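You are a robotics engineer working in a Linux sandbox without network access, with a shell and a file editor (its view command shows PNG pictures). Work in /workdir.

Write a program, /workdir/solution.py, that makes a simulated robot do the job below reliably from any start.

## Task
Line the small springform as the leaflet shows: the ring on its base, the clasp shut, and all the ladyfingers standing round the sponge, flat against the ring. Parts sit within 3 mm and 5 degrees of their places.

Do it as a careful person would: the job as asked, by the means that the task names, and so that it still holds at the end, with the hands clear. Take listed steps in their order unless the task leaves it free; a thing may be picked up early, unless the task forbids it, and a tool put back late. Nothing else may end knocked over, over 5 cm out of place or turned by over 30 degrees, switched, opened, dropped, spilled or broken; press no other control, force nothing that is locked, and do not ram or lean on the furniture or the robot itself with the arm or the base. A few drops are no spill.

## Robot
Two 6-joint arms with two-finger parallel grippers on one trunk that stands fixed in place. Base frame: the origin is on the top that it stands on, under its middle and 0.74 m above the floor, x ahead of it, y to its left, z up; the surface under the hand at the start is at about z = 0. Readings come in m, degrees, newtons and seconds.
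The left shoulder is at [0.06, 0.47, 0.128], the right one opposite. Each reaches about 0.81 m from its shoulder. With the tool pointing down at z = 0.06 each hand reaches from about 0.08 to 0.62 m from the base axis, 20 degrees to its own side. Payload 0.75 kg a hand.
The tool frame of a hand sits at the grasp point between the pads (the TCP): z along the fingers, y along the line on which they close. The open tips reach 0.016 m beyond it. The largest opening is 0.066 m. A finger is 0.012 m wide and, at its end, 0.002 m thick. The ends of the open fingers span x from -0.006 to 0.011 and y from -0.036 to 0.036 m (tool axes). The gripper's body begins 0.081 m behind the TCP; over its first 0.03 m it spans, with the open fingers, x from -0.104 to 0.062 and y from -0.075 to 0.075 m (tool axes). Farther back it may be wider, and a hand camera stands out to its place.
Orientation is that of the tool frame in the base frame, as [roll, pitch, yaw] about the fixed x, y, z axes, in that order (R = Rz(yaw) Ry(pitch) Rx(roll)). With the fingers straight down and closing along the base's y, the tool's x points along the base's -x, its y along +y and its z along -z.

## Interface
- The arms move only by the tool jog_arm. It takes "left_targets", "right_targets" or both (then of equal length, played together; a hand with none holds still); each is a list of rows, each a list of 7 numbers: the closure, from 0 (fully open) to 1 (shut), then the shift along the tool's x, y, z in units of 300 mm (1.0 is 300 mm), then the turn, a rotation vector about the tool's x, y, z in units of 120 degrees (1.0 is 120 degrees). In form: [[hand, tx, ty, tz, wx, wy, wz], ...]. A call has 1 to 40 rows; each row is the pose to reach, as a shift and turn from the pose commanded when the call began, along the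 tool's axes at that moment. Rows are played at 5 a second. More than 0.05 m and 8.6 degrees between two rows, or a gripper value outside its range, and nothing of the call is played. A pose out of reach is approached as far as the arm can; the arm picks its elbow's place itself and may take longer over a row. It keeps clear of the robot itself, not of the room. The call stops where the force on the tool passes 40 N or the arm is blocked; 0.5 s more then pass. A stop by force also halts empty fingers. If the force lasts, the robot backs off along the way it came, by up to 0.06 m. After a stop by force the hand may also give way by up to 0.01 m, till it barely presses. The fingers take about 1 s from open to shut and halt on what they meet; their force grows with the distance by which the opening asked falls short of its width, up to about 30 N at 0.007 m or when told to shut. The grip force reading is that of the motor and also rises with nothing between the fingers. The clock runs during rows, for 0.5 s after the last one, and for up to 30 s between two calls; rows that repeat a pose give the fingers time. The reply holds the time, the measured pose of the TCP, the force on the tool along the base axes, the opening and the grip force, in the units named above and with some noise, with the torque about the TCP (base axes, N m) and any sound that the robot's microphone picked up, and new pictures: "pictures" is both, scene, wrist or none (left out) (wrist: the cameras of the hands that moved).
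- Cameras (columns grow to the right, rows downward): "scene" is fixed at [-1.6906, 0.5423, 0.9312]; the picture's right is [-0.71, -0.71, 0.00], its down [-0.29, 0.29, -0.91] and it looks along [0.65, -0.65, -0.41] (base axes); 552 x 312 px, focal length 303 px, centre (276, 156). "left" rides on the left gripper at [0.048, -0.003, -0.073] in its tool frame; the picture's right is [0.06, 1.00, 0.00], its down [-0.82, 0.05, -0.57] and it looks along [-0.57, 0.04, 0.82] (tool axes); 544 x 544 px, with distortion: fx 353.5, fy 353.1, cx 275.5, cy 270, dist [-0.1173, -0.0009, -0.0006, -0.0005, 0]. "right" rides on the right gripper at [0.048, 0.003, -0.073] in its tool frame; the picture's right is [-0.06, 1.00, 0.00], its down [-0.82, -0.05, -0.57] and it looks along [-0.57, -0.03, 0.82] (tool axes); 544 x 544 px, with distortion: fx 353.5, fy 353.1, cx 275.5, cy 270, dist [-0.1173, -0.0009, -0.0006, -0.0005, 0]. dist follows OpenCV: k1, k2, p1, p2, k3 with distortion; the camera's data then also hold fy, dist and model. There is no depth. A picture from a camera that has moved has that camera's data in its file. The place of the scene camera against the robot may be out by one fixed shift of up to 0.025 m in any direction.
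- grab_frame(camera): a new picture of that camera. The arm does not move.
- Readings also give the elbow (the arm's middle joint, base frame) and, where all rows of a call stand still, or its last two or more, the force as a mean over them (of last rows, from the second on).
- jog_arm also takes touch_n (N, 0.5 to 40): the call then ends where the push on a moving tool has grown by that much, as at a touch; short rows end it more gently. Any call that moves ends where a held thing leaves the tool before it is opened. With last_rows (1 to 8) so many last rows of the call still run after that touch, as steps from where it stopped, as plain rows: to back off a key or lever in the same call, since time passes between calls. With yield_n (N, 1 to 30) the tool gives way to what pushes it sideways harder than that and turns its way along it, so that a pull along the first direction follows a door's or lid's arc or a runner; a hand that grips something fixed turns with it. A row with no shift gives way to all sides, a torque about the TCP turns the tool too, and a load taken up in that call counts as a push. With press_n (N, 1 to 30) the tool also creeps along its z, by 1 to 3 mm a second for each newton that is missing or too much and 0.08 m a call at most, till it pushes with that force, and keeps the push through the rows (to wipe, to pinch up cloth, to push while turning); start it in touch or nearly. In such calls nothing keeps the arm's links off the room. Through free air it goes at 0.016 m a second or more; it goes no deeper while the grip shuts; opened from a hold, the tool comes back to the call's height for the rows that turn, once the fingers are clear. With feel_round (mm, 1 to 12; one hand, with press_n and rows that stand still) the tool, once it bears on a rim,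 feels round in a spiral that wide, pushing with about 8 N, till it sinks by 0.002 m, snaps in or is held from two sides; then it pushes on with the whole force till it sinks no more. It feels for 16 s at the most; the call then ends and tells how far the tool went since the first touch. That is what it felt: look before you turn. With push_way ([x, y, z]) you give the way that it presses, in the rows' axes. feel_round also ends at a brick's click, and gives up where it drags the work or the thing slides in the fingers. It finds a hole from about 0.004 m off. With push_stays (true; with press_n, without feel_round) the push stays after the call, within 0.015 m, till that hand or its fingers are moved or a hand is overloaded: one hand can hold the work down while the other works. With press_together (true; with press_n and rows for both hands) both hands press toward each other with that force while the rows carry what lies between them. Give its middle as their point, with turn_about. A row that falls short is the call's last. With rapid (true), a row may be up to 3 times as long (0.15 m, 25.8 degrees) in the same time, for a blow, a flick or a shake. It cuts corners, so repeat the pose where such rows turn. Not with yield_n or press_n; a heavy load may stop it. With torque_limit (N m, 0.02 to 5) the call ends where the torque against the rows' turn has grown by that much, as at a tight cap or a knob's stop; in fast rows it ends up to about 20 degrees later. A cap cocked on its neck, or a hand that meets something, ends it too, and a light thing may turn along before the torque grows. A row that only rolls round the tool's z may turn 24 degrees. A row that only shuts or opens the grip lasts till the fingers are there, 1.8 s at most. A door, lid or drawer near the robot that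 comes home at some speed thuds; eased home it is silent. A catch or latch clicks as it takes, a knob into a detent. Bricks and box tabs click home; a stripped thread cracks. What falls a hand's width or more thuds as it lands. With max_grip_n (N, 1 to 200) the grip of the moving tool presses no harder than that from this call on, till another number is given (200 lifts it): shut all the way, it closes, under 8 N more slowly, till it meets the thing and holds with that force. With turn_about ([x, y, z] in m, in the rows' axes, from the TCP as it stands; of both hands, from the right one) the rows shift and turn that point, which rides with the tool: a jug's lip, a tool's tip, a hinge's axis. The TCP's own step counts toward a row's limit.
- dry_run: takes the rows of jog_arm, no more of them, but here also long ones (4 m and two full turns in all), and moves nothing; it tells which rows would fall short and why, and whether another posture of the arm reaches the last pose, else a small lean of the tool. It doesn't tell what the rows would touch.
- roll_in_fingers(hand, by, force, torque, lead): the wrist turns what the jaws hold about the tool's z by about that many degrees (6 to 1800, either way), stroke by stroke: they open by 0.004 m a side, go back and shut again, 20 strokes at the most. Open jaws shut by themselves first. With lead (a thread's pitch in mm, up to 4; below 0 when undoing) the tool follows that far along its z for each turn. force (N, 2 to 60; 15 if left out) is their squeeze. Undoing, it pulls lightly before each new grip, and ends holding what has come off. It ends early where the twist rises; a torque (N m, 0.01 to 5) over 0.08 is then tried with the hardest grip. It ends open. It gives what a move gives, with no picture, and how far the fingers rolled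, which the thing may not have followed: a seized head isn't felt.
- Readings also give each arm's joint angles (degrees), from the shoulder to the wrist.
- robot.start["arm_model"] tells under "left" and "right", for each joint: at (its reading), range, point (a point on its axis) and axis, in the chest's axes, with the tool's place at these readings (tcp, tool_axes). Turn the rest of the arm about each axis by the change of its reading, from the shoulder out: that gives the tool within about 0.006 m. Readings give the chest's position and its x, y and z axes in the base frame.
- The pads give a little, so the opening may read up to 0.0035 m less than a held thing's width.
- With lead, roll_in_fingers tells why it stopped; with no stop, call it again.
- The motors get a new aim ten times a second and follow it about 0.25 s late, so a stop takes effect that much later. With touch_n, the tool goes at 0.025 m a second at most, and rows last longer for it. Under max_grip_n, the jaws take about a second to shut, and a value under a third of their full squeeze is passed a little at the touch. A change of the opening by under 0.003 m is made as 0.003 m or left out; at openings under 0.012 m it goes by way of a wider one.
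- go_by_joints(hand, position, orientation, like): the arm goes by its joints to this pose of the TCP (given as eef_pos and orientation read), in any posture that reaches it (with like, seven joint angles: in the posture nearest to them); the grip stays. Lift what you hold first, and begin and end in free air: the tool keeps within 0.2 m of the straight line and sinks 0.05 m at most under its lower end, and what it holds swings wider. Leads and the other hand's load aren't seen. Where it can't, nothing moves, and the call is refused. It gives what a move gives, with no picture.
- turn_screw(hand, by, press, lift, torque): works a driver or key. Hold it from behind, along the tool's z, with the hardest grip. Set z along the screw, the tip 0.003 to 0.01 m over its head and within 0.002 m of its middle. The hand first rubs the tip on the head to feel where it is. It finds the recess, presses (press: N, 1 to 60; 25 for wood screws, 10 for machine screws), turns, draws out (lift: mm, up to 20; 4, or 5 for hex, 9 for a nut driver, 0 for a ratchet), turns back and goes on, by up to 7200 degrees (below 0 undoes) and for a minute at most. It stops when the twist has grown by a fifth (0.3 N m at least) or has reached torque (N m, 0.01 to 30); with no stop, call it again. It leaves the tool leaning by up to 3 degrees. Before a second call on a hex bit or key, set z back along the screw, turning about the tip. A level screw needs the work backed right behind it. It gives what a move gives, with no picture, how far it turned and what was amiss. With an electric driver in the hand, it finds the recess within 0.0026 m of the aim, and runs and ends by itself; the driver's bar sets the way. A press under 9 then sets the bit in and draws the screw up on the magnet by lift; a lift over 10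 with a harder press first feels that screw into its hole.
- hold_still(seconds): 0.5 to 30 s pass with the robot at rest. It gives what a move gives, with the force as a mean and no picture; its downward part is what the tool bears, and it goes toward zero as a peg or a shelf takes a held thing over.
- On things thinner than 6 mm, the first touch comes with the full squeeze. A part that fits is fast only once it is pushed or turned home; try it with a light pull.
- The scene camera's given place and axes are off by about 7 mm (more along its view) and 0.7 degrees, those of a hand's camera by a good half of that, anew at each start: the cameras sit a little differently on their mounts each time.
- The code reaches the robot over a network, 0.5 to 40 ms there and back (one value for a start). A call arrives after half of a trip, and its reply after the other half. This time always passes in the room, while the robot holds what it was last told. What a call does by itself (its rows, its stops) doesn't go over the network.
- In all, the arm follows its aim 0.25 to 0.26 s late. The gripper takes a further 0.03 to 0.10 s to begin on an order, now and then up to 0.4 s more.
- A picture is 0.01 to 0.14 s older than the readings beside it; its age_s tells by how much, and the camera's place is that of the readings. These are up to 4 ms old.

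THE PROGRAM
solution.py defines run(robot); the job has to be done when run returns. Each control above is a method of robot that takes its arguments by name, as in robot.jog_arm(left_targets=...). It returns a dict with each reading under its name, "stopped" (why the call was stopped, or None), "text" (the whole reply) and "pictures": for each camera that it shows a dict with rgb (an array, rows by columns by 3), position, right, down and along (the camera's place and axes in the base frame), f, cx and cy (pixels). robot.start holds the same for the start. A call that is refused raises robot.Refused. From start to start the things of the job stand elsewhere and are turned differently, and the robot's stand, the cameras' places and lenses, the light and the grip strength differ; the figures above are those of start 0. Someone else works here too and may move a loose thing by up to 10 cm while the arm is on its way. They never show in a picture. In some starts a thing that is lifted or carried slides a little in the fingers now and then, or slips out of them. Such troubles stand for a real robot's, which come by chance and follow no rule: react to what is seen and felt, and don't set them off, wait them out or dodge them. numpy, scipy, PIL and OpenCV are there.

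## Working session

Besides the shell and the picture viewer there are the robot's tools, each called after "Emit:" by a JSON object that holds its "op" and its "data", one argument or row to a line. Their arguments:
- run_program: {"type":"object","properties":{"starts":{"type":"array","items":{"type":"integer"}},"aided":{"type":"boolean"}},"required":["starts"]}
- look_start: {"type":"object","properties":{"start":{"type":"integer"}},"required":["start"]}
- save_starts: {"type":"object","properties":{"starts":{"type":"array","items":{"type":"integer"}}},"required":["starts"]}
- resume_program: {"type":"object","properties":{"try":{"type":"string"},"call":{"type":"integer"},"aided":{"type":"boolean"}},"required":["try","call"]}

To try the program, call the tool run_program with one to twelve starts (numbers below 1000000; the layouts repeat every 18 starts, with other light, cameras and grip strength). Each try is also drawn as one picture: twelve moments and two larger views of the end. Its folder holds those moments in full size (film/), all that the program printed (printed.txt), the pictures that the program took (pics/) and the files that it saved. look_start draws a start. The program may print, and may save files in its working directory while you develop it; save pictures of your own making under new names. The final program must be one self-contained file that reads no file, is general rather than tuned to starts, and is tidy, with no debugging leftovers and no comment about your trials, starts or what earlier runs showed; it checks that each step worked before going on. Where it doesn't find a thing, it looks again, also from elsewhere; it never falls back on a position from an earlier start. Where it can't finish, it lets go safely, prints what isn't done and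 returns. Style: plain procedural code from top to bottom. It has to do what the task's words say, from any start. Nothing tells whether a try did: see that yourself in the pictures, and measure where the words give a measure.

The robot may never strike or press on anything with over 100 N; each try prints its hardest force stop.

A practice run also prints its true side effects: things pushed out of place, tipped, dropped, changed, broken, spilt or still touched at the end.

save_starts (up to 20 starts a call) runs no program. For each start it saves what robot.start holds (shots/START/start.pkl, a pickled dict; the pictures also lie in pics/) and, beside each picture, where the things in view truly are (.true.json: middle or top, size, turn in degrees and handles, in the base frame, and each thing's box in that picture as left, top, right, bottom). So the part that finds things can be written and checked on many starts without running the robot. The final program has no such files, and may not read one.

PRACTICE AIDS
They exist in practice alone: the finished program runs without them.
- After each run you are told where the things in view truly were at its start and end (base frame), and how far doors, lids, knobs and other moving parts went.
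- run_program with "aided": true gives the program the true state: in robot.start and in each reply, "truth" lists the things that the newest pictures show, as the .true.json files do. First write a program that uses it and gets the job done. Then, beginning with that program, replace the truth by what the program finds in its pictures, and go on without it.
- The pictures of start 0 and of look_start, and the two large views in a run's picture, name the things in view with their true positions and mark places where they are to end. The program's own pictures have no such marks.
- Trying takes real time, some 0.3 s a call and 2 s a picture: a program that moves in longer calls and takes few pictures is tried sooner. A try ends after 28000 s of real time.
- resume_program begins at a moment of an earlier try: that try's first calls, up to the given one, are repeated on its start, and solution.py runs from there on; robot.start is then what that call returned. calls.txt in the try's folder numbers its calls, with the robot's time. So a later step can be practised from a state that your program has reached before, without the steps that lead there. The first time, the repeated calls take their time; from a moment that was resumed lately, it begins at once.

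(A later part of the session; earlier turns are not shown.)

View /workdir/runs/003_start0/film.png

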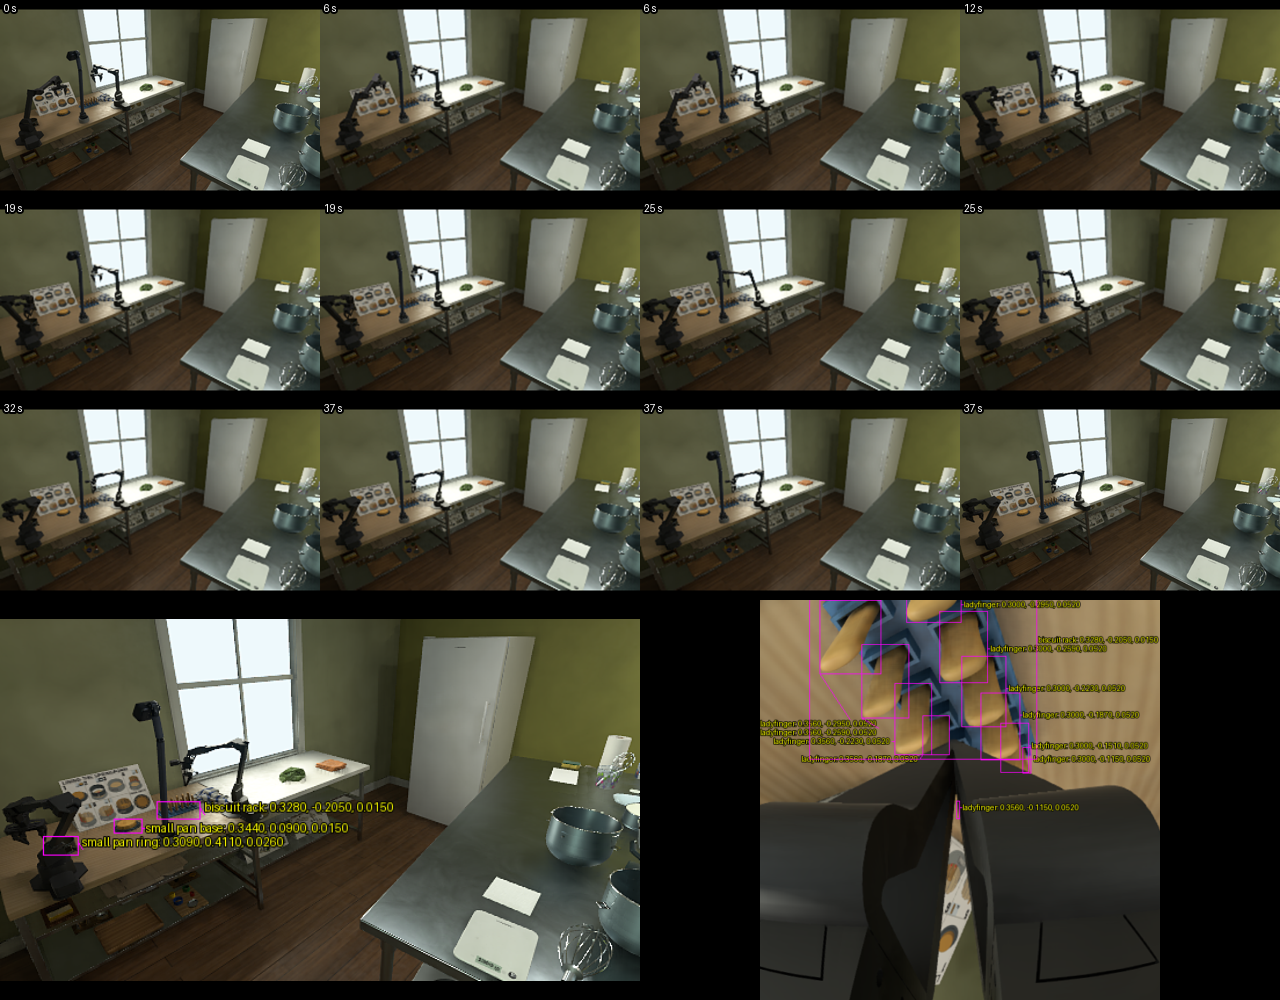

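```bash
cd /workdir; cat > dev/geo.py <<'E'
import numpy as np, pickle, cv2, itertools
from scipy.spatial.transform import Rotation as Rot
from scipy.optimize import least_squares
np.set_printoptions(precision=4,suppress=True,linewidth=170)
def cam_of(p):
    R=np.array([p['right'],p['down'],p['along']]).T
    return np.array(p['position'],float),Rot.from_matrix(R).as_matrix()
def proj(P,c,R,p):
    q=(np.asarray(P)-c)@R; x=q[...,0]/q[...,2]; y=q[...,1]/q[...,2]; r=x*x+y*y
    k1,k2,p1,p2,k3=p['dist']; s=1+k1*r+k2*r*r+k3*r**3
    return np.stack([p['f']*(x*s+2*p1*x*y+p2*(r+2*x*x))+p['cx'],p['fy']*(y*s+p1*(r+2*y*y)+2*p2*x*y)+p['cy']],-1)
def rz(d): return Rot.from_euler('z',d,degrees=True).as_matrix()
def corners(t):
    return np.array(t['centre'])+(np.array(list(itertools.product([-.5,.5],repeat=3)))*t['size'])@rz(t['yaw']).T
def fk(m,q):
    R=np.eye(3); t=np.zeros(3)
    for a,pt,d in zip(m['axis'],m['point'],np.array(q)-m['at']):
        if not np.any(a): continue
        Rj=Rot.from_rotvec(np.array(a)/np.linalg.norm(a)*np.radians(d)).as_matrix()
        t=t+R@(pt-Rj@pt); R=R@Rj
    return R@m['tcp']+t+[0,0,0.128], R@np.array(m['tool_axes']).T
def pose_of(r,h):
    return np.array(r[h+'_eef_pos'],float), Rot.from_euler('xyz',r[h+'_orientation'],degrees=True).as_matrix()
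E
cat > dev/t1.py <<'E'
from geo import *
L=pickle.load(open('../runs/003_start0/log.pkl','rb')); S=pickle.load(open('../shots/0/start.pkl','rb'))
for i,r in enumerate(L):
    for h,p in r['pictures'].items():
        pf,Rf=fk(S['arm_model'][h],r[h+'_joint angles']); pm,Rm=pose_of(r,h); c,R=cam_of(p)
        print(i,h,'fk-read',(pf-pm)*1000,Rot.from_matrix(Rf@Rm.T).as_rotvec(degrees=True).round(2),'cam in tool',Rm.T@(c-pm),Rot.from_matrix(Rm.T@R).as_euler('zyx',degrees=True).round(2))
for i in (10,11,12,13,14,15,16):
    r=L[i]; p=r['pictures']['right']; c,R=cam_of(p)
    T=[t for t in r['truth'] if 'box' in t and t['name'] in('ladyfinger',) and min(t['box'])>-20 and max(t['box'])<560]
    def res(x):
        o=[]
        for t in T:
            u=proj(corners(t),c+x[:3]/1000,Rot.from_rotvec(x[3:],degrees=True).as_matrix()@R,p)
            o+=list(np.r_[u.min(0),u.max(0)]-t['box'])
        return np.array(o)
    s=least_squares(res,np.zeros(6)); print(i,len(T),s.x.round(2),'rms',res(np.zeros(6)).std(),s.fun.std(), s.fun.reshape(-1,4).mean(0))
for h in ('left','right'):
    m=S['arm_model'][h]; print(fk(m,np.zeros(7)))
    R=np.eye(3); t=np.zeros(3)
    for a,pt,d in zip(m['axis'],m['point'],-np.array(m['at'])):
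        if not np.any(a): continue
        print(R@pt+t,R@a)
        Rj=Rot.from_rotvec(np.array(a)/np.linalg.norm(a)*np.radians(d)).as_matrix()
        t=t+R@(pt-Rj@pt); R=R@Rj
E
cd dev; python3 t1.py
```

```text
0 left fk-read [ 0.3635  0.1908 -0.2024] [ 0.01 -0.04  0.05] cam in tool [ 0.048  -0.0043 -0.0739] [ 85.87 -35.04  -2.3 ]
1 left fk-read [ 0.0318 -0.1315  0.1576] [ 0.04 -0.08  0.02] cam in tool [ 0.0479 -0.0043 -0.0744] [ 85.86 -35.03  -2.36]
2 left fk-read [-0.4234 -0.3077  0.2561] [-0.04 -0.01  0.01] cam in tool [ 0.0481 -0.0045 -0.0743] [ 85.84 -34.98  -2.31]
3 left fk-read [-0.331  -0.2939  0.6551] [-0.1  -0.05 -0.08] cam in tool [ 0.0488 -0.0042 -0.0738] [ 85.93 -35.02  -2.32]
4 left fk-read [ 0.0035  0.4911 -0.4033] [-0.02  0.    0.02] cam in tool [ 0.0483 -0.0041 -0.074 ] [ 85.89 -35.02  -2.26]
6 left fk-read [-0.6193 -0.1749 -0.0346] [-0.04  0.05 -0.06] cam in tool [ 0.0488 -0.0044 -0.0739] [ 85.96 -34.99  -2.32]
7 left fk-read [-0.1592  0.1673 -0.379 ] [ 0.01  0.08 -0.01] cam in tool [ 0.0482 -0.0043 -0.074 ] [ 85.86 -34.95  -2.32]
8 left fk-read [0.067  0.2425 0.2105] [ 0.01 -0.03  0.02] cam in tool [ 0.0489 -0.0031 -0.0745] [ 85.9  -34.98  -2.36]
9 left fk-read [0.0088 0.0271 0.3769] [ 0.05 -0.04 -0.02] cam in tool [ 0.0471 -0.0044 -0.0741] [ 85.92 -34.98  -2.3 ]
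10 right fk-read [ 0.1229 -0.0561  0.1907] [ 0.07 -0.03 -0.04] cam in tool [ 0.0479  0.003  -0.0735] [ 94.26 -35.     2.45]
11 right fk-read [-0.0172 -0.1786 -0.634 ] [-0.1   0.03 -0.07] cam in tool [ 0.0477  0.0035 -0.0735] [ 94.3  -35.02   2.56]
12 right fk-read [-0.3254  0.059  -0.2686] [-0.06  0.02  0.02] cam in tool [ 0.0474  0.0034 -0.0736] [ 94.28 -34.95   2.48]
13 right fk-read [ 0.1074 -0.2591  0.1752] [ 0.01 -0.09 -0.05] cam in tool [ 0.0476  0.003  -0.0734] [ 94.32 -35.04   2.54]
14 right fk-read [ 0.089  -0.089   0.1665] [-0.03 -0.04  0.03] cam in tool [ 0.0472  0.0029 -0.0735] [ 94.23 -34.97   2.41]
15 right fk-read [-0.1162 -0.2336 -0.0195] [-0.   -0.05  0.02] cam in tool [ 0.0473  0.0029 -0.0735] [ 94.31 -35.02   2.48]
16 right fk-read [ 0.0567 -0.208   0.3431] [-0.05 -0.06  0.04] cam in tool [ 0.0475  0.003  -0.0734] [ 94.3  -34.94   2.48]
10 0 [0. 0. 0. 0. 0. 0.] rms nan nan [nan nan nan nan]
11 0 [0. 0. 0. 0. 0. 0.] rms nan nan [nan nan nan nan]
12 0 [0. 0. 0. 0. 0. 0.] rms nan nan [nan nan nan nan]
13 0 [0. 0. 0. 0. 0. 0.] rms nan nan [nan nan nan nan]
14 0 [0. 0. 0. 0. 0. 0.] rms nan nan [nan nan nan nan]
15 0 [0. 0. 0. 0. 0. 0.] rms nan nan [nan nan nan nan]
16 0 [0. 0. 0. 0. 0. 0.] rms nan nan [nan nan nan nan]
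(array([0.1195, 0.47  , 0.9278]), array([[ 1.    ,  0.0008, -0.0009],
       [-0.0008,  1.    , -0.    ],
       [ 0.0009,  0.    ,  1.    ]]))
[ 0.06   0.47  -0.048] [ 0.  0. -1.]
[0.06 0.47 0.  ] [0. 1. 0.]
[0.1195 0.4699 0.3   ] [0. 1. 0.]
[0.1195 0.47   0.5   ] [ 0.  0. -1.]
[0.1195 0.47   0.6001] [-0.0001  1.     -0.    ]
[0.1195 0.47   0.7048] [ 0.0001  0.     -1.    ]
(array([ 0.1195, -0.47  ,  0.9277]), array([[ 1.    , -0.0008, -0.0009],
       [ 0.0008,  1.    , -0.    ],
       [ 0.0009, -0.    ,  1.    ]]))
[ 0.06  -0.47  -0.048] [0. 0. 1.]
[ 0.06 -0.47  0.  ] [0. 1. 0.]
[ 0.1196 -0.47    0.3   ] [0. 1. 0.]
[ 0.1195 -0.47    0.5   ] [-0.  0.  1.]
[ 0.1196 -0.47    0.6   ] [ 0.0001  1.     -0.    ]
[ 0.1195 -0.47    0.7047] [-0.0001 -0.      1.    ]
numpy/_core/_methods.py:222: RuntimeWarning: Degrees of freedom <= 0 for slice
  ret = _var(a, axis=axis, dtype=dtype, out=out, ddof=ddof,
numpy/_core/_methods.py:180: RuntimeWarning: invalid value encountered in divide
  arrmean = um.true_divide(arrmean, div, out=arrmean,
numpy/_core/_methods.py:214: RuntimeWarning: invalid value encountered in scalar divide
  ret = ret.dtype.type(ret / rcount)
/workdir/dev/t1.py:16: RuntimeWarning: Mean of empty slice.
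  s=least_squares(res,np.zeros(6)); print(i,len(T),s.x.round(2),'rms',res(np.zeros(6)).std(),s.fun.std(), s.fun.reshape(-1,4).mean(0))
numpy/_core/_methods.py:136: RuntimeWarning: invalid value encountered in divide
  ret = um.true_divide(
```

```bash
cd /workdir/dev; cat > t2.py <<'E'
from geo import *
L=pickle.load(open('../runs/003_start0/log.pkl','rb'))
def im(i): return list(L[i]['pictures'].values())[0]['rgb'][:,:,::-1]
def cr(i,x,y,w=130,h=110,k=4): return cv2.resize(im(i)[y:y+h,x:x+w],None,fx=k,fy=k,interpolation=cv2.INTER_CUBIC)
cv2.imwrite('../pics/a.png',np.vstack([np.hstack([cr(4,130,70),cr(7,50,20,173,146,3)[:440,:520] if 0 else cv2.resize(im(7)[15:155,40:205],(520,440),interpolation=cv2.INTER_CUBIC)]),np.hstack([cr(11,215,45,173,146,3) if 0 else cv2.resize(im(11)[40:200,200:389],(520,440),interpolation=cv2.INTER_CUBIC),cv2.resize(im(2)[25:155,68:222],(520,440),interpolation=cv2.INTER_CUBIC)])]))
E
python3 t2.py
```

```text
(no output)
```

View /workdir/pics/a.png

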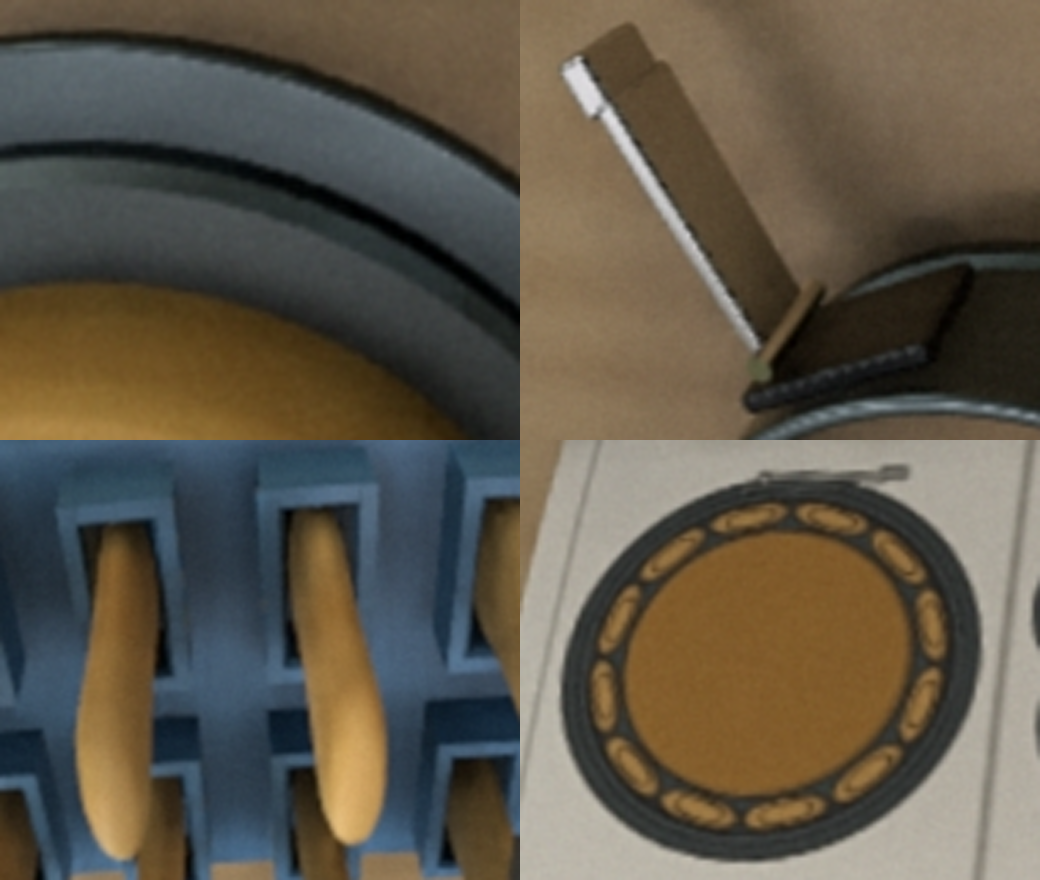

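```bash
cd /workdir; cat > dev/lib1.py <<'E'
import numpy as np, pickle, cv2, time
from scipy.spatial.transform import Rotation as Rot
np.set_printoptions(precision=2,suppress=True,linewidth=200)
CMD={}; LAST={}; GRIP={'left':0.0,'right':0.0}; LOG=[]
SIDE={'left':-1,'right':1}
LO=np.radians([-175,-104,2,-175,-105,-175]); HI=np.radians([175,70,178,175,126,175])
def Rz(a): c,s=np.cos(a),np.sin(a); return np.array([[c,-s,0],[s,c,0],[0,0,1]])
def Ry(a): c,s=np.cos(a),np.sin(a); return np.array([[c,0,s],[0,1,0],[-s,0,c]])
def fk(h,q):
    R1=Rz(q[0]); R3=R1@Ry(q[1]+q[2]); R=R3@Rz(q[3])@Ry(q[4])@Rz(q[5])
    return np.array([0.06,-0.47*SIDE[h],0.128])+R1@Ry(q[1])@[0.0595,0,0.3]+0.3*R3[:,2]+0.1998*R[:,2],R
def ik(h,p,R):
    w=p-0.1998*R[:,2]-[0.06,-0.47*SIDE[h],0.128]
    a=np.hypot(0.0595,0.3); o=np.arctan2(0.0595,0.3); d=np.linalg.norm(w)
    if d>a+0.3-0.004: return None
    q1=np.arctan2(w[1],w[0]); e=np.arccos((d*d-a*a-0.09)/(0.6*a))
    q2=np.arctan2(np.hypot(w[0],w[1]),w[2])-np.arctan2(0.3*np.sin(e),a+0.3*np.cos(e))-o
    M=(Rz(q1)@Ry(q2+e+o)).T@R
    q=np.array([q1,q2,e+o,np.arctan2(M[1,2],M[0,2]),np.arccos(M[2,2]),np.arctan2(M[2,1],-M[2,0])])
    return q if np.all(q>LO+.02) and np.all(q<HI-.02) else None
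def joints(r,h):
    s=SIDE[h]; return np.radians(np.array(r[h+'_joint angles'])[[0,1,3,4,5,6]]*[s,1,1,s,1,s])
def pose_of(r,h):
    return np.array(r[h+'_eef_pos'],float), Rot.from_euler('xyz',r[h+'_orientation'],degrees=True).as_matrix()
def down(yaw=0,pitch=0,roll=0):
    return Rot.from_euler('z',yaw,degrees=True).as_matrix()@np.diag([-1.,1,-1])@Rot.from_euler('y',pitch,degrees=True).as_matrix()@Rot.from_euler('x',roll,degrees=True).as_matrix()
def init(robot):
    for h in ('left','right'): CMD[h]=pose_of(robot.start,h)
    note('start',robot.start)
def note(tag,r):
    LAST.update(r); d=dict(r); d['tag']=tag; d['cmd']=dict(CMD); LOG.append(d)
def play(robot,h,poses,g=None,tag='',**kw):
    p0,R0=CMD[h]
    if g is not None: GRIP[h]=g
    rows=[[GRIP[h],*(R0.T@(p-p0)/0.3),*(Rot.from_matrix(R0.T@R).as_rotvec(degrees=True)/120)] for p,R in poses]
    r=robot.jog_arm(**{h+'_targets':[[float(x) for x in q] for q in rows]},**kw)
    p,R=CMD[h]=poses[-1]; note(tag,r)
    pm,Rm=pose_of(r,h)
    print(len(LOG)-1,tag,h,'t',r['time'],'err mm',((pm-p)*1000).round(1),'deg',Rot.from_matrix(Rm@R.T).as_rotvec(degrees=True).round(1),'F',r[h+'_ft_force'],'w',r[h+'_width'],r[h+'_finger_force'],r['stopped'],[l for l in r['text'].split('\n') if not l.startswith(('time','left_','right_','chest')) and 'joints allow' not in l])
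    return r
def move(robot,h,p,R,g=None,step=0.03,deg=7,hold=0,tag='',**kw):
    p0,R0=CMD[h]; p=np.array(p,float)
    w=Rot.from_matrix(R0.T@R).as_rotvec()
    n=max(1,int(np.ceil(max(np.linalg.norm(p-p0)/step,np.degrees(np.linalg.norm(w))/deg))))
    poses=[(p0+(p-p0)*k/n,R0@Rot.from_rotvec(w*k/n).as_matrix()) for k in list(range(1,n+1))+[n]*hold]
    if any(ik(h,*x) is None for x in poses): print('skip',tag,p); return None
    return play(robot,h,poses,g,tag,**kw)
def look_at(robot,h,target,dist,yaw,pitch,v=-0.45,g=None,tag='',roll=0):
    R=down(yaw,pitch,roll)
    ray=np.array([-0.57,0,0.82])+v*np.array([-0.82,0,-0.57]); ray/=np.linalg.norm(ray)
    p=np.array(target)-R@(np.array([0.048,0,-0.073])+dist*ray)
    return move(robot,h,p,R,g,hold=2,pictures='wrist',tag=tag)
def dump():
    pickle.dump(LOG,open('log.pkl','wb'))
def thing(name,r=None):
    return [t for t in (r or LAST)['truth'] if t['name']==name]
E
cat > dev/e2.py <<'E'
def run(robot):
    init(robot)
    try:
        base=np.array(thing('small pan base')[0]['centre']); ring=np.array(thing('small pan ring')[0]['centre']); rack=np.mean([t['centre'] for t in thing('ladyfinger')],0)
        lf=thing('springform leaflet')
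        if lf:
            c=np.array(lf[0]['centre'])+Rz(np.radians(lf[0]['yaw']+90))@[-0.05,-0.15,-0.07]
            look_at(robot,'left',c,0.16,0,-25,v=-0.25,tag='leaf')
        for d,y,p,v in [(0.25,0,10,-.42),(0.18,0,10,-.35),(0.17,0,-25,-.3),(0.17,-50,-35,-.3),(0.2,-50,5,-.4),(0.2,-110,5,-.4),(0.2,-50,25,-.4),(0.2,40,0,-.4),(0.2,90,0,-.4),(0.28,0,0,-.4)]:
            look_at(robot,'left',base,d,y,p,v=v,tag='base')
        for d,y,p,v in [(0.3,0,10,-.35),(0.22,0,10,-.3),(0.22,0,-25,-.25),(0.2,20,-40,-.25),(0.22,-60,5,-.35),(0.22,-120,5,-.35),(0.22,-60,25,-.35),(0.22,50,0,-.35),(0.22,110,0,-.35),(0.3,0,0,-.35)]:
            look_at(robot,'left',ring,d,y,p,v=v,tag='ring')
        for d,y,p,v in [(0.3,0,10,-.4),(0.21,0,10,-.35),(0.22,0,-25,-.25),(0.24,60,-35,-.25),(0.24,90,-25,-.3),(0.22,90,5,-.35),(0.22,170,5,-.35),(0.22,50,0,-.35),(0.22,-60,0,-.35),(0.24,0,0,-.42)]:
            look_at(robot,'right',rack,d,y,p,v=v,tag='rack')
        q0=ik('right',*CMD['right'])
        seq=np.r_[np.arange(1,9),np.arange(7,-9,-1),np.arange(-7,9)]*0.15
        for i,s in enumerate(seq):
            play(robot,'right',[fk('right',q0+np.radians(s)*np.array([1,1,-1,1,1,1]))],tag='step',**({'pictures':'wrist'} if i%2 else {}))
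        for s in (0.5,0.5,1,2,4,8):
            r=robot.hold_still(seconds=s); note('hold',r)
        note('grab',robot.grab_frame(camera='right'))
        print(LOG[-1]['text'])
    finally:
        dump()
E
cat dev/lib1.py dev/e2.py > solution.py
```

```text
(no output)
```

Emit:
{"op": "run_program", "data": {
  "starts": [0,4],
  "aided": true
}}

```text
start 0: the program ran to its end; ended at 129 s after 76 calls; force stops 0; side effects: none; picture: runs/004_start0/film.png
truly, at the start (base frame, m): small pan base middle [0.344, 0.09, 0.015], turned -75.0 degrees; small pan ring middle [0.309, 0.411, 0.026], turned -70.0 degrees; ladyfinger middle [0.356, -0.295, 0.052], turned -180.0 degrees; ladyfinger middle [0.356, -0.259, 0.052], turned -180.0 degrees; ladyfinger middle [0.356, -0.223, 0.052], turned -180.0 degrees; ladyfinger middle [0.356, -0.187, 0.052], turned -180.0 degrees; ladyfinger middle [0.356, -0.151, 0.052], turned -180.0 degrees; ladyfinger middle [0.356, -0.115, 0.052], turned -180.0 degrees; ladyfinger middle [0.3, -0.295, 0.052], turned -180.0 degrees; ladyfinger middle [0.3, -0.259, 0.052], turned -180.0 degrees; ladyfinger middle [0.3, -0.223, 0.052], turned -180.0 degrees; ladyfinger middle [0.3, -0.187, 0.052], turned -180.0 degrees; ladyfinger middle [0.3, -0.151, 0.052], turned -180.0 degrees; ladyfinger middle [0.3, -0.115, 0.052], turned -180.0 degrees; striped tea towel middle [0.37, -0.43, 0.023], its own corners [[0.37, -0.462, 0.001], [0.48, -0.37, 0.009], [0.367, -0.375, 0.039], [0.214, -0.519, 0.001]], 21% lying open; springform leaflet middle [0.562, 0.089, 0.133], turned -90.0 degrees
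truly, at the end (base frame, m): small pan base middle [0.377, 0.13, 0.015], turned -75.0 degrees; small pan ring middle [0.309, 0.411, 0.026], turned -70.0 degrees; ladyfinger middle [0.356, -0.295, 0.052], turned -180.0 degrees; ladyfinger middle [0.356, -0.259, 0.052], turned -180.0 degrees; ladyfinger middle [0.356, -0.223, 0.052], turned -180.0 degrees; ladyfinger middle [0.356, -0.187, 0.052], turned -180.0 degrees; ladyfinger middle [0.356, -0.151, 0.052], turned -180.0 degrees; ladyfinger middle [0.356, -0.115, 0.052], turned -180.0 degrees; ladyfinger middle [0.3, -0.295, 0.052], turned -180.0 degrees; ladyfinger middle [0.3, -0.259, 0.052], turned -180.0 degrees; ladyfinger middle [0.3, -0.223, 0.052], turned -180.0 degrees; ladyfinger middle [0.3, -0.187, 0.052], turned -180.0 degrees; ladyfinger middle [0.3, -0.151, 0.052], turned -180.0 degrees; ladyfinger middle [0.3, -0.115, 0.052], turned -180.0 degrees; biscuit rack middle [0.328, -0.205, 0.015], turned -90.0 degrees; small pan clasp middle [0.226, 0.366, 0.028], turned to 90.0 degrees (shut 0.0, open 90.0)
truly, parts that move: small pan clasp turns from 0 (shut) to 90 (open) degrees: 90 at the start, 90 to 90 on the way, 90 at the end
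.2, 1.4] w 0.0661 0.0 None []
47 step right t 92.9 err mm [ 0.1  2.5 -3.7] deg [-0.9  0.   0.1] F [5.4, 6.4, 2.8] w 0.0661 0.2 None []
48 step right t 93.7 err mm [-0.1  2.6 -4. ] deg [-0.8  0.2  0.1] F [5.7, 7.4, 2.6] w 0.0661 0.1 None []
49 step right t 94.4 err mm [ 0.1  2.3 -4.2] deg [-0.8  0.4 -0. ] F [5.5, 7.0, 2.6] w 0.0661 0.1 None []
50 step right t 95.2 err mm [ 0.2  2.5 -3.3] deg [-0.8  0.1  0.1] F [5.9, 7.3, 1.8] w 0.0661 0.2 None []
51 step right t 95.9 err mm [ 0.6  2.  -3.3] deg [-0.8  0.3 -0.1] F [6.5, 6.0, 3.2] w 0.0661 0.1 None []
52 step right t 96.6 err mm [ 0.1  2.6 -3.6] deg [-0.8  0.5 -0.1] F [6.2, 7.1, 2.4] w 0.0661 0.0 None []
53 step right t 97.4 err mm [ 0.5  2.2 -3.4] deg [-0.8  0.2 -0.2] F [6.0, 7.0, 2.2] w 0.0661 0.0 None []
54 step right t 98.1 err mm [ 1.4  1.  -3.1] deg [-0.7 -0.1 -0.2] F [4.5, 6.0, 2.0] w 0.0661 0.1 None []
55 step right t 98.8 err mm [ 1.3 -1.  -3.4] deg [-1.  -0.  -0.2] F [1.3, 1.2, -0.6] w 0.0661 0.1 None []
56 step right t 99.6 err mm [ 1.2 -1.4 -3.2] deg [-0.7  0.1 -0.1] F [1.2, 1.0, -1.2] w 0.0661 0.1 None []
57 step right t 100.3 err mm [ 2.1 -2.6 -2.9] deg [-0.7 -0.2 -0.1] F [2.5, 1.0, 0.1] w 0.0661 0.0 None []
58 step right t 101.1 err mm [ 1.6 -2.6 -2.5] deg [-0.7 -0.4 -0.1] F [2.0, 0.7, -0.6] w 0.0661 0.1 None []
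59 step right t 101.8 err mm [ 0.6 -3.4 -1.2] deg [-0.6 -0.2 -0.1] F [-4.0, -4.9, -3.5] w 0.0661 0.0 None []
60 step right t 102.6 err mm [ 1.1 -4.  -0.8] deg [-0.6 -0.4 -0. ] F [-2.8, -3.4, -2.3] w 0.0661 0.1 None []
61 step right t 103.3 err mm [-0.  -3.5 -0.9] deg [-0.5 -0.2 -0.1] F [-5.2, -5.9, -2.5] w 0.0661 0.1 None []
62 step right t 104.0 err mm [ 0.9 -3.8 -0.9] deg [-0.5 -0.4  0. ] F [-4.7, -6.3, -3.5] w 0.0661 0.0 None []
63 step right t 104.8 err mm [ 0.9 -3.8 -1.6] deg [-0.8 -0.3  0. ] F [-4.5, -5.3, -3.4] w 0.0661 0.1 None []
64 step right t 105.5 err mm [ 0.3 -3.6 -1.6] deg [-0.6 -0.1  0. ] F [-6.5, -6.3, -3.5] w 0.0661 0.0 None []
65 step right t 106.2 err mm [ 0.8 -3.2 -1.4] deg [-0.6 -0.3  0.1] F [-5.1, -6.6, -3.4] w 0.0661 0.1 None []
66 step right t 107.0 err mm [ 1.1 -4.2 -1.2] deg [-0.7 -0.5  0.1] F [-3.4, -4.9, -2.5] w 0.0661 0.0 None []
67 step right t 107.7 err mm [ 1.1 -4.   0. ] deg [-0.5 -0.4  0.1] F [-4.8, -7.0, -3.8] w 0.0661 0.0 None []
68 step right t 108.5 err mm [ 1.  -4.2  0.3] deg [-0.5 -0.6  0.1] F [-4.3, -6.2, -4.8] w 0.0661 0.1 None []
69 step right t 109.4 err mm [ 0.2 -3.3 -0.1] deg [-0.4 -0.4  0.1] F [-5.5, -6.6, -3.1] w 0.0661 0.1 None []
taken

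start 4: the program ran to its end; ended at 127 s after 76 calls; force stops 0; side effects: none; picture: runs/004_start4/film.png
truly, at the start (base frame, m): small pan base middle [0.341, 0.056, 0.015], turned -155.0 degrees; small pan ring middle [0.353, 0.253, 0.026], turned -116.0 degrees; ladyfinger middle [0.327, -0.301, 0.052], turned 166.0 degrees; ladyfinger middle [0.335, -0.266, 0.052], turned 166.0 degrees; ladyfinger middle [0.344, -0.231, 0.052], turned 166.0 degrees; ladyfinger middle [0.352, -0.196, 0.052], turned 166.0 degrees; ladyfinger middle [0.361, -0.161, 0.052], turned 166.0 degrees; ladyfinger middle [0.37, -0.126, 0.052], turned 166.0 degrees; ladyfinger middle [0.272, -0.288, 0.052], turned 166.0 degrees; ladyfinger middle [0.281, -0.253, 0.052], turned 166.0 degrees; ladyfinger middle [0.289, -0.218, 0.052], turned 166.0 degrees; ladyfinger middle [0.298, -0.183, 0.052], turned 166.0 degrees; ladyfinger middle [0.307, -0.148, 0.052], turned 166.0 degrees; ladyfinger middle [0.315, -0.113, 0.052], turned 166.0 degrees; biscuit rack middle [0.321, -0.207, 0.015], turned -104.0 degrees; springform leaflet middle [0.585, 0.025, 0.133], turned -85.0 degrees
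truly, at the end (base frame, m): small pan base middle [0.341, 0.056, 0.015], turned -155.0 degrees; small pan ring middle [0.353, 0.253, 0.026], turned -116.0 degrees; ladyfinger middle [0.327, -0.301, 0.052], turned 166.0 degrees; ladyfinger middle [0.335, -0.266, 0.052], turned 166.0 degrees; ladyfinger middle [0.344, -0.231, 0.052], turned 166.0 degrees; ladyfinger middle [0.352, -0.196, 0.052], turned 166.0 degrees; ladyfinger middle [0.361, -0.161, 0.052], turned 166.0 degrees; ladyfinger middle [0.37, -0.126, 0.052], turned 166.0 degrees; ladyfinger middle [0.272, -0.288, 0.052], turned 166.0 degrees; ladyfinger middle [0.281, -0.253, 0.052], turned 166.0 degrees; ladyfinger middle [0.289, -0.218, 0.052], turned 166.0 degrees; ladyfinger middle [0.298, -0.183, 0.052], turned 166.0 degrees; ladyfinger middle [0.307, -0.148, 0.052], turned 166.0 degrees; ladyfinger middle [0.315, -0.113, 0.052], turned 166.0 degrees; biscuit rack middle [0.321, -0.207, 0.015], turned -104.0 degrees; small pan clasp middle [0.263, 0.282, 0.028], turned to 90.0 degrees (shut 0.0, open 90.0)
truly, parts that move: small pan clasp turns from 0 (shut) to 90 (open) degrees: 90 at the start, 90 to 90 on the way, 90 at the end
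 [-0.5  0.6 -0.2] F [5.3, 6.3, 2.3] w 0.066 0.1 None []
47 step right t 91.8 err mm [ 0.3  4.2 -3.4] deg [-0.4  0.4 -0.1] F [6.4, 7.6, 2.2] w 0.066 0.0 None []
48 step right t 92.5 err mm [-0.1  3.6 -3.4] deg [-0.4  0.6 -0.2] F [6.0, 7.4, 2.9] w 0.066 0.1 None []
49 step right t 93.3 err mm [ 0.2  3.3 -3.5] deg [-0.4  0.6 -0.2] F [5.8, 7.5, 3.0] w 0.066 0.1 None []
50 step right t 94.0 err mm [-0.1  4.1 -3.6] deg [-0.3  0.6 -0.1] F [5.5, 6.6, 1.7] w 0.066 0.1 None []
51 step right t 94.7 err mm [ 0.3  3.8 -3.5] deg [-0.3  0.8 -0.2] F [5.0, 6.4, 2.2] w 0.066 0.0 None []
52 step right t 95.4 err mm [ 0.9  4.1 -3.1] deg [-0.1  0.5 -0.3] F [6.7, 6.9, 1.7] w 0.066 0.1 None []
53 step right t 96.2 err mm [ 0.5  4.  -2.9] deg [-0.3  0.5  0.1] F [6.1, 7.1, 2.9] w 0.066 0.1 None []
54 step right t 96.9 err mm [ 1.3  2.7 -2.8] deg [-0.3  0.3  0.1] F [5.4, 5.2, 2.8] w 0.066 0.1 None []
55 step right t 97.6 err mm [ 1.5  0.4 -2.5] deg [-0.6  0.4  0.1] F [2.0, 2.1, -0.1] w 0.066 0.1 None []
56 step right t 98.3 err mm [ 2.2 -0.9 -2.4] deg [-0.6  0.2  0.2] F [2.3, 1.3, 0.9] w 0.066 0.0 None []
57 step right t 99.1 err mm [ 1.7 -0.8 -2. ] deg [-0.6 -0.1  0.2] F [2.5, 1.5, 0.7] w 0.066 0.0 None []
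58 step right t 99.8 err mm [ 1.2 -0.9 -2.1] deg [-0.2  0.   0.2] F [1.3, 1.0, -0.5] w 0.066 0.1 None []
59 step right t 100.5 err mm [ 1.4 -3.  -1.6] deg [-0.5  0.   0.2] F [-1.5, -2.7, -3.0] w 0.066 0.0 None []
60 step right t 101.2 err mm [-0.3 -2.2 -0.5] deg [-0.3  0.2  0.2] F [-5.6, -5.9, -3.9] w 0.066 0.0 None []
61 step right t 102.0 err mm [ 0.4 -3.1 -0.2] deg [-0.3  0.1  0.2] F [-3.4, -6.6, -3.2] w 0.066 0.1 None []
62 step right t 102.7 err mm [ 0.5 -2.5 -0.3] deg [-0.3 -0.1  0.2] F [-4.9, -5.8, -3.4] w 0.066 0.0 None []
63 step right t 103.4 err mm [-0.6 -1.9 -0.2] deg [-0.1 -0.1  0.2] F [-4.7, -4.6, -2.2] w 0.066 0.0 None []
64 step right t 104.2 err mm [ 0.1 -2.9 -0.1] deg [ 0.  -0.2  0.2] F [-3.2, -4.9, -2.6] w 0.066 0.0 None []
65 step right t 104.9 err mm [ 0.5 -3.4  0.2] deg [ 0.  -0.4  0.2] F [-3.9, -5.9, -3.4] w 0.066 0.1 None []
66 step right t 105.6 err mm [-0.5 -2.3 -0.9] deg [-0.3  0.1 -0.3] F [-5.5, -5.4, -3.7] w 0.066 0.1 None []
67 step right t 106.3 err mm [ 0.2 -3.2 -0.7] deg [-0.3 -0.1 -0.3] F [-3.4, -4.6, -2.8] w 0.066 0.0 None []
68 step right t 107.1 err mm [ 0.2 -3.3 -0.3] deg [-0.3 -0.3 -0.2] F [-4.1, -4.8, -2.6] w 0.066 0.0 None []
69 step right t 107.8 err mm [ 0.5 -2.9 -0.4] deg [-0.2  0.  -0.2] F [-5.5, -6.5, -3.5] w 0.066 0.0 None []
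taken
```

```bash
cd /workdir/dev; cat > t3.py <<'E'
from lib1 import *
import sys
L=pickle.load(open('../runs/004_start0/log.pkl','rb'))
for i,r in enumerate(L[:6]): print(i,r['tag'],r['time'],r['left_eef_pos'],[t['centre'] for t in r.get('truth',[]) if t['name']=='small pan base'])
def jac(h,q):
    p,R=fk(h,q); J=[]
    for j in range(6):
        d=np.zeros(6); d[j]=1e-5; p2,R2=fk(h,q+d); J.append(np.r_[p2-p,Rot.from_matrix(R2@R.T).as_rotvec()]/1e-5)
    return np.array(J).T
q0=None
for i,r in enumerate(L):
    if r['tag'] in('step','hold'):
        qc=ik('right',*r['cmd']['right']); qm=ik('right',*pose_of(r,'right')); qj=joints(r,'right')
        if q0 is None: q0=qc
        tau=jac('right',qm).T@np.r_[r['right_ft_force'],r['right_wrist_torque']]
        print(i,r['time'],np.degrees(qc-q0)[0].round(2),np.degrees(qm-q0)*[1,1,-1,1,1,1],np.degrees(qm-qc)*[1,1,-1,1,1,1],tau)
E
python3 t3.py
```

```text
0 start 0.0 [0.3461, 0.0652, 0.2154] [[0.344, 0.09, 0.015]]
1 base 1.4 [0.3714, 0.0895, 0.1917] [[0.344, 0.09, 0.015]]
2 base 2.9 [0.363, 0.0916, 0.1083] [[0.344, 0.09, 0.015]]
3 base 4.8 [0.3036, 0.0899, 0.0896] [[0.377, 0.13, 0.015]]
4 base 7.4 [0.309, 0.1309, 0.0834] [[0.377, 0.13, 0.015]]
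5 base 9.5 [0.35, 0.0804, 0.1371] [[0.377, 0.13, 0.015]]
30 80.4 0.0 [ 0.54  0.69 -0.56 -0.78 -0.05  0.46] [ 0.54  0.69 -0.56 -0.78 -0.05  0.46] [-0.29  1.48  1.11 -0.01 -0.11  0.13]
31 81.1 0.15 [ 0.5   0.68 -0.23 -0.42  0.22  0.41] [ 0.35  0.53 -0.38 -0.57  0.07  0.26] [0.34 0.93 1.45 0.17 0.48 0.06]
32 81.9 0.3 [ 0.51  0.7  -0.19 -0.42  0.24  0.42] [ 0.21  0.4  -0.49 -0.72 -0.06  0.12] [-0.01  0.88  0.55 -0.09 -0.04 -0.04]
33 82.6 0.45 [ 0.54  0.66 -0.11 -0.07  0.43  0.43] [ 0.09  0.21 -0.56 -0.52 -0.02 -0.02] [ 0.24  1.1   2.11  0.05  0.81 -0.01]
34 83.3 0.6 [ 0.54  0.61  0.   -0.07  0.45  0.43] [-0.06  0.01 -0.6  -0.67 -0.15 -0.17] [-0.15  1.04  2.16 -0.18  0.86 -0.07]
35 84.1 0.75 [ 0.81  0.65  0.04 -0.07  0.44  0.6 ] [ 0.06 -0.1  -0.71 -0.82 -0.31 -0.15] [-0.35  0.63  1.35 -0.29  0.62 -0.14]
36 84.8 0.9 [0.78 0.76 0.54 0.36 0.97 0.66] [-0.12 -0.14 -0.36 -0.54  0.07 -0.24] [-0.17  0.42  2.01 -0.2   1.19 -0.05]
37 85.6 1.05 [0.91 0.82 0.62 0.29 1.05 0.69] [-0.14 -0.23 -0.43 -0.76  0.   -0.36] [-0.28  0.36  2.51 -0.31  1.49 -0.11]
38 86.3 0.9 [0.97 0.82 0.66 0.29 1.09 0.75] [ 0.07 -0.08 -0.24 -0.61  0.19 -0.15] [-0.08  0.64  2.64 -0.14  1.44 -0.02]
39 87.0 0.75 [0.96 0.81 0.62 0.29 0.79 0.75] [ 0.21  0.06 -0.13 -0.46  0.04 -0.  ] [ 0.13 -0.04 -0.39  0.09 -0.16  0.05]
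40 87.8 0.6 [0.96 0.81 0.62 0.29 0.79 0.75] [ 0.36  0.21  0.02 -0.31  0.19  0.15] [ 0.33 -0.23 -0.46  0.21 -0.12  0.11]
41 88.5 0.45 [ 0.9   0.85  0.68 -0.14  0.53  0.69] [ 0.45  0.4   0.23 -0.59  0.08  0.24] [ 0.15 -0.34 -1.55  0.22 -0.81  0.06]
42 89.2 0.3 [ 0.76  0.83  0.64 -0.14  0.5   0.56] [ 0.46  0.53  0.34 -0.44  0.2   0.26] [ 0.31 -0.23 -2.49  0.3  -1.7   0.1 ]
43 90.0 0.15 [ 0.6   0.85  0.62 -0.14  0.47  0.4 ] [ 0.45  0.7   0.47 -0.29  0.32  0.25] [ 0.43 -0.29 -2.17  0.34 -1.4   0.1 ]
44 90.7 0.0 [ 0.54  0.73  0.24 -0.57  0.21  0.35] [ 0.54  0.73  0.24 -0.57  0.21  0.35] [ 0.08 -0.13 -2.51  0.12 -1.62  0.06]
45 91.5 -0.15 [ 0.39  0.72  0.05 -0.64  0.11  0.31] [ 0.54  0.87  0.2  -0.49  0.26  0.46] [ 0.25  0.32 -1.85  0.24 -1.56  0.11]
46 92.2 -0.3 [ 0.19  0.48 -0.17 -0.64 -0.16  0.11] [ 0.49  0.78  0.13 -0.34  0.14  0.41] [ 0.12  0.09 -1.78  0.14 -1.27  0.12]
47 92.9 -0.45 [ 0.13  0.37 -0.14 -1.07 -0.31  0.08] [ 0.58  0.82  0.31 -0.62  0.14  0.53] [ 0.26 -0.29 -2.54  0.22 -1.59  0.02]
48 93.7 -0.6 [-0.09  0.25 -0.31 -1.   -0.43 -0.15] [ 0.51  0.85  0.29 -0.4   0.17  0.45] [ 0.34 -0.12 -2.66  0.25 -1.75  0.14]
49 94.4 -0.75 [-0.38  0.19 -0.39 -1.   -0.45 -0.34] [ 0.37  0.94  0.36 -0.25  0.3   0.41] [ 0.29 -0.18 -2.59  0.29 -1.69  0.15]
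50 95.2 -0.9 [-0.38 -0.12 -0.57 -1.42 -0.75 -0.41] [ 0.52  0.78  0.33 -0.52  0.15  0.49] [ 0.35  0.22 -2.41  0.27 -1.74  0.08]
51 95.9 -1.05 [-0.69 -0.18 -0.61 -1.42 -0.73 -0.63] [ 0.36  0.87  0.44 -0.37  0.32  0.42] [-0.19 -0.35 -2.73  0.02 -1.65  0.13]
52 96.6 -1.2 [-0.81 -0.22 -0.68 -1.42 -0.76 -0.75] [ 0.39  0.98  0.52 -0.22  0.44  0.45] [ 0.19 -0.   -2.61  0.2  -1.76  0.14]
53 97.4 -1.35 [-0.94 -0.52 -0.99 -1.77 -1.13 -0.75] [ 0.41  0.83  0.36 -0.42  0.22  0.6 ] [ 0.26  0.04 -2.53  0.21 -1.74  0.11]
54 98.1 -1.2 [-0.94 -0.59 -1.05 -1.77 -1.27 -0.75] [ 0.26  0.61  0.15 -0.57 -0.07  0.45] [ 0.43 -0.02 -2.07  0.3  -1.38  0.05]
55 98.8 -1.05 [-0.91 -0.54 -1.07 -1.78 -0.92 -0.72] [ 0.14  0.51 -0.02 -0.73  0.13  0.33] [ 0.04  0.29 -0.28 -0.08 -0.44 -0.05]
56 99.6 -0.9 [-0.95 -0.55 -1.08 -1.35 -0.91 -0.79] [-0.05  0.35 -0.18 -0.45 -0.01  0.11] [-0.06  0.58  0.03 -0.1  -0.3   0.02]
57 100.3 -0.75 [-0.94 -0.54 -1.05 -1.35 -0.89 -0.78] [-0.19  0.21 -0.3  -0.6  -0.14 -0.03] [-0.28  0.13 -0.6  -0.29 -0.54 -0.09]
58 101.1 -0.6 [-0.65 -0.56 -1.04 -1.35 -0.85 -0.48] [-0.05  0.04 -0.44 -0.75 -0.25  0.12] [-0.21  0.41 -0.21 -0.19 -0.36 -0.12]
59 101.8 -0.45 [-0.6  -0.61 -0.89 -1.   -0.44 -0.46] [-0.15 -0.16 -0.44 -0.55  0.01 -0.01] [-0.16  0.73  2.34 -0.2   1.21 -0.12]
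60 102.6 -0.3 [-0.48 -0.58 -0.81 -1.   -0.39 -0.44] [-0.18 -0.28 -0.51 -0.7  -0.09 -0.14] [-0.06  0.53  1.66 -0.17  0.92 -0.12]
61 103.3 -0.15 [-0.26 -0.48 -0.74 -0.65 -0.2  -0.14] [-0.11 -0.33 -0.59 -0.5  -0.05  0.01] [-0.12  0.17  2.31 -0.16  1.47 -0.09]
62 104.0 0.0 [-0.17 -0.35 -0.62 -0.65 -0.21 -0.15] [-0.17 -0.35 -0.62 -0.65 -0.21 -0.15] [-0.33  0.58  2.62 -0.3   1.48 -0.11]
63 104.8 0.15 [ 0.07 -0.01 -0.37 -0.64  0.13  0.09] [-0.08 -0.16 -0.52 -0.79 -0.02 -0.06] [-0.12  0.8   2.59 -0.09  1.48 -0.1 ]
64 105.5 0.3 [ 0.16  0.07 -0.3  -0.22  0.25  0.16] [-0.14 -0.23 -0.6  -0.52 -0.05 -0.14] [ 0.15  0.43  2.84 -0.01  1.67 -0.09]
65 106.2 0.45 [ 0.38  0.25 -0.08 -0.22  0.3   0.28] [-0.07 -0.2  -0.53 -0.67 -0.15 -0.17] [-0.25  0.46  2.64 -0.26  1.52 -0.13]
66 107.0 0.6 [ 0.47  0.29 -0.01 -0.21  0.47  0.37] [-0.13 -0.31 -0.61 -0.81 -0.13 -0.23] [-0.28  0.33  1.88 -0.25  1.05 -0.1 ]
67 107.7 0.75 [0.53 0.4  0.32 0.14 0.76 0.42] [-0.22 -0.35 -0.43 -0.61  0.01 -0.33] [-0.47  0.62  2.79 -0.37  1.56 -0.07]
68 108.5 0.9 [0.74 0.4  0.34 0.14 0.77 0.63] [-0.16 -0.5  -0.56 -0.76 -0.13 -0.27] [-0.35  1.06  2.89 -0.31  1.37 -0.11]
69 109.4 1.05 [0.97 0.62 0.5  0.51 0.92 0.85] [-0.08 -0.43 -0.55 -0.54 -0.13 -0.2 ] [-0.15  0.34  2.62 -0.17  1.59 -0.07]
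70 110.4 1.05 [1.   0.71 0.61 0.44 1.01 0.87] [-0.05 -0.34 -0.44 -0.61 -0.04 -0.18] [-0.32  0.55  2.57 -0.16  1.44 -0.04]
71 111.5 1.05 [1.01 0.72 0.65 0.44 1.04 0.89] [-0.04 -0.33 -0.4  -0.61 -0.01 -0.16] [ 0.04  0.9   2.37  0.07  1.1  -0.04]
72 113.0 1.05 [1.01 0.75 0.7  0.44 1.06 0.89] [-0.04 -0.3  -0.35 -0.61  0.01 -0.16] [-0.32 -0.11  1.82 -0.18  1.26 -0.1 ]
73 115.5 1.05 [0.98 0.74 0.73 0.51 1.03 0.86] [-0.07 -0.31 -0.32 -0.54 -0.02 -0.19] [-0.06  0.46  1.97  0.    1.07 -0.02]
74 120.0 1.05 [1.03 0.76 0.76 0.5  1.05 0.81] [-0.02 -0.29 -0.29 -0.55  0.   -0.24] [ 0.05 -0.12  0.6   0.04  0.54 -0.05]
75 128.6 1.05 [1.05 0.81 0.82 0.51 1.05 0.83] [ 0.   -0.24 -0.23 -0.54 -0.   -0.22] [ 0.07 -0.06  0.78  0.07  0.6  -0.04]
```

```bash
cd /workdir; sed -i 's/^    print(len(LOG)-1,tag/    say(len(LOG)-1,tag/; s/print(.skip.,tag,p)/say("skip",tag,p)/' dev/lib1.py; cat >> dev/lib1.py <<'E'
def say(*a):
    with open('say.txt','a') as f: print(*a,file=f)
E
cat > dev/e3.py <<'E'
def run(robot):
    init(robot); h='right'; rng=np.random.default_rng(0)
    try:
        P=np.array([0.22,-0.05,0.14]); R=down(40)
        move(robot,h,P+[0,0,.05],R); move(robot,h,P,R,hold=5)
        q0=ik(h,*CMD[h])
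        seq=np.r_[np.arange(1,15),np.arange(13,-15,-1),np.arange(-13,8),0]*0.07
        for j in range(6):
            for s in seq:
                play(robot,h,[fk(h,q0+np.radians(s)*np.eye(6)[j])],tag='j%d'%j)
        for amp,n,rep in [(0,4,1),(0.6,6,1),(1.0,10,1),(1.6,12,1),(0.8,8,2),(1.2,20,1)]:
            for k in range(10):
                move(robot,h,P+rng.normal(size=3)*0.008,Rot.from_rotvec(rng.normal(size=3)*0.03).as_matrix()@R,tag='away')
                play(robot,h,[fk(h,q0+np.radians(amp*(1-i/n)*(-1)**i)*np.array([.7,1,-1,.6,.6,.7])) for i in range(n+1) for _ in range(rep)],tag='dith%.1f_%d_%d'%(amp,n,rep))
        for st in (0.002,0.01):
          for k in range(5):
            move(robot,h,P+rng.normal(size=3)*0.008,Rot.from_rotvec(rng.normal(size=3)*0.03).as_matrix()@R,tag='away')
            for z in range(0,70,10):
                move(robot,h,P-[0,0,z/1000],R,step=st,tag='down%g'%st)
    finally:
        dump()
E
cat dev/lib1.py dev/e3.py > solution.py
```

```text
(no output)
```

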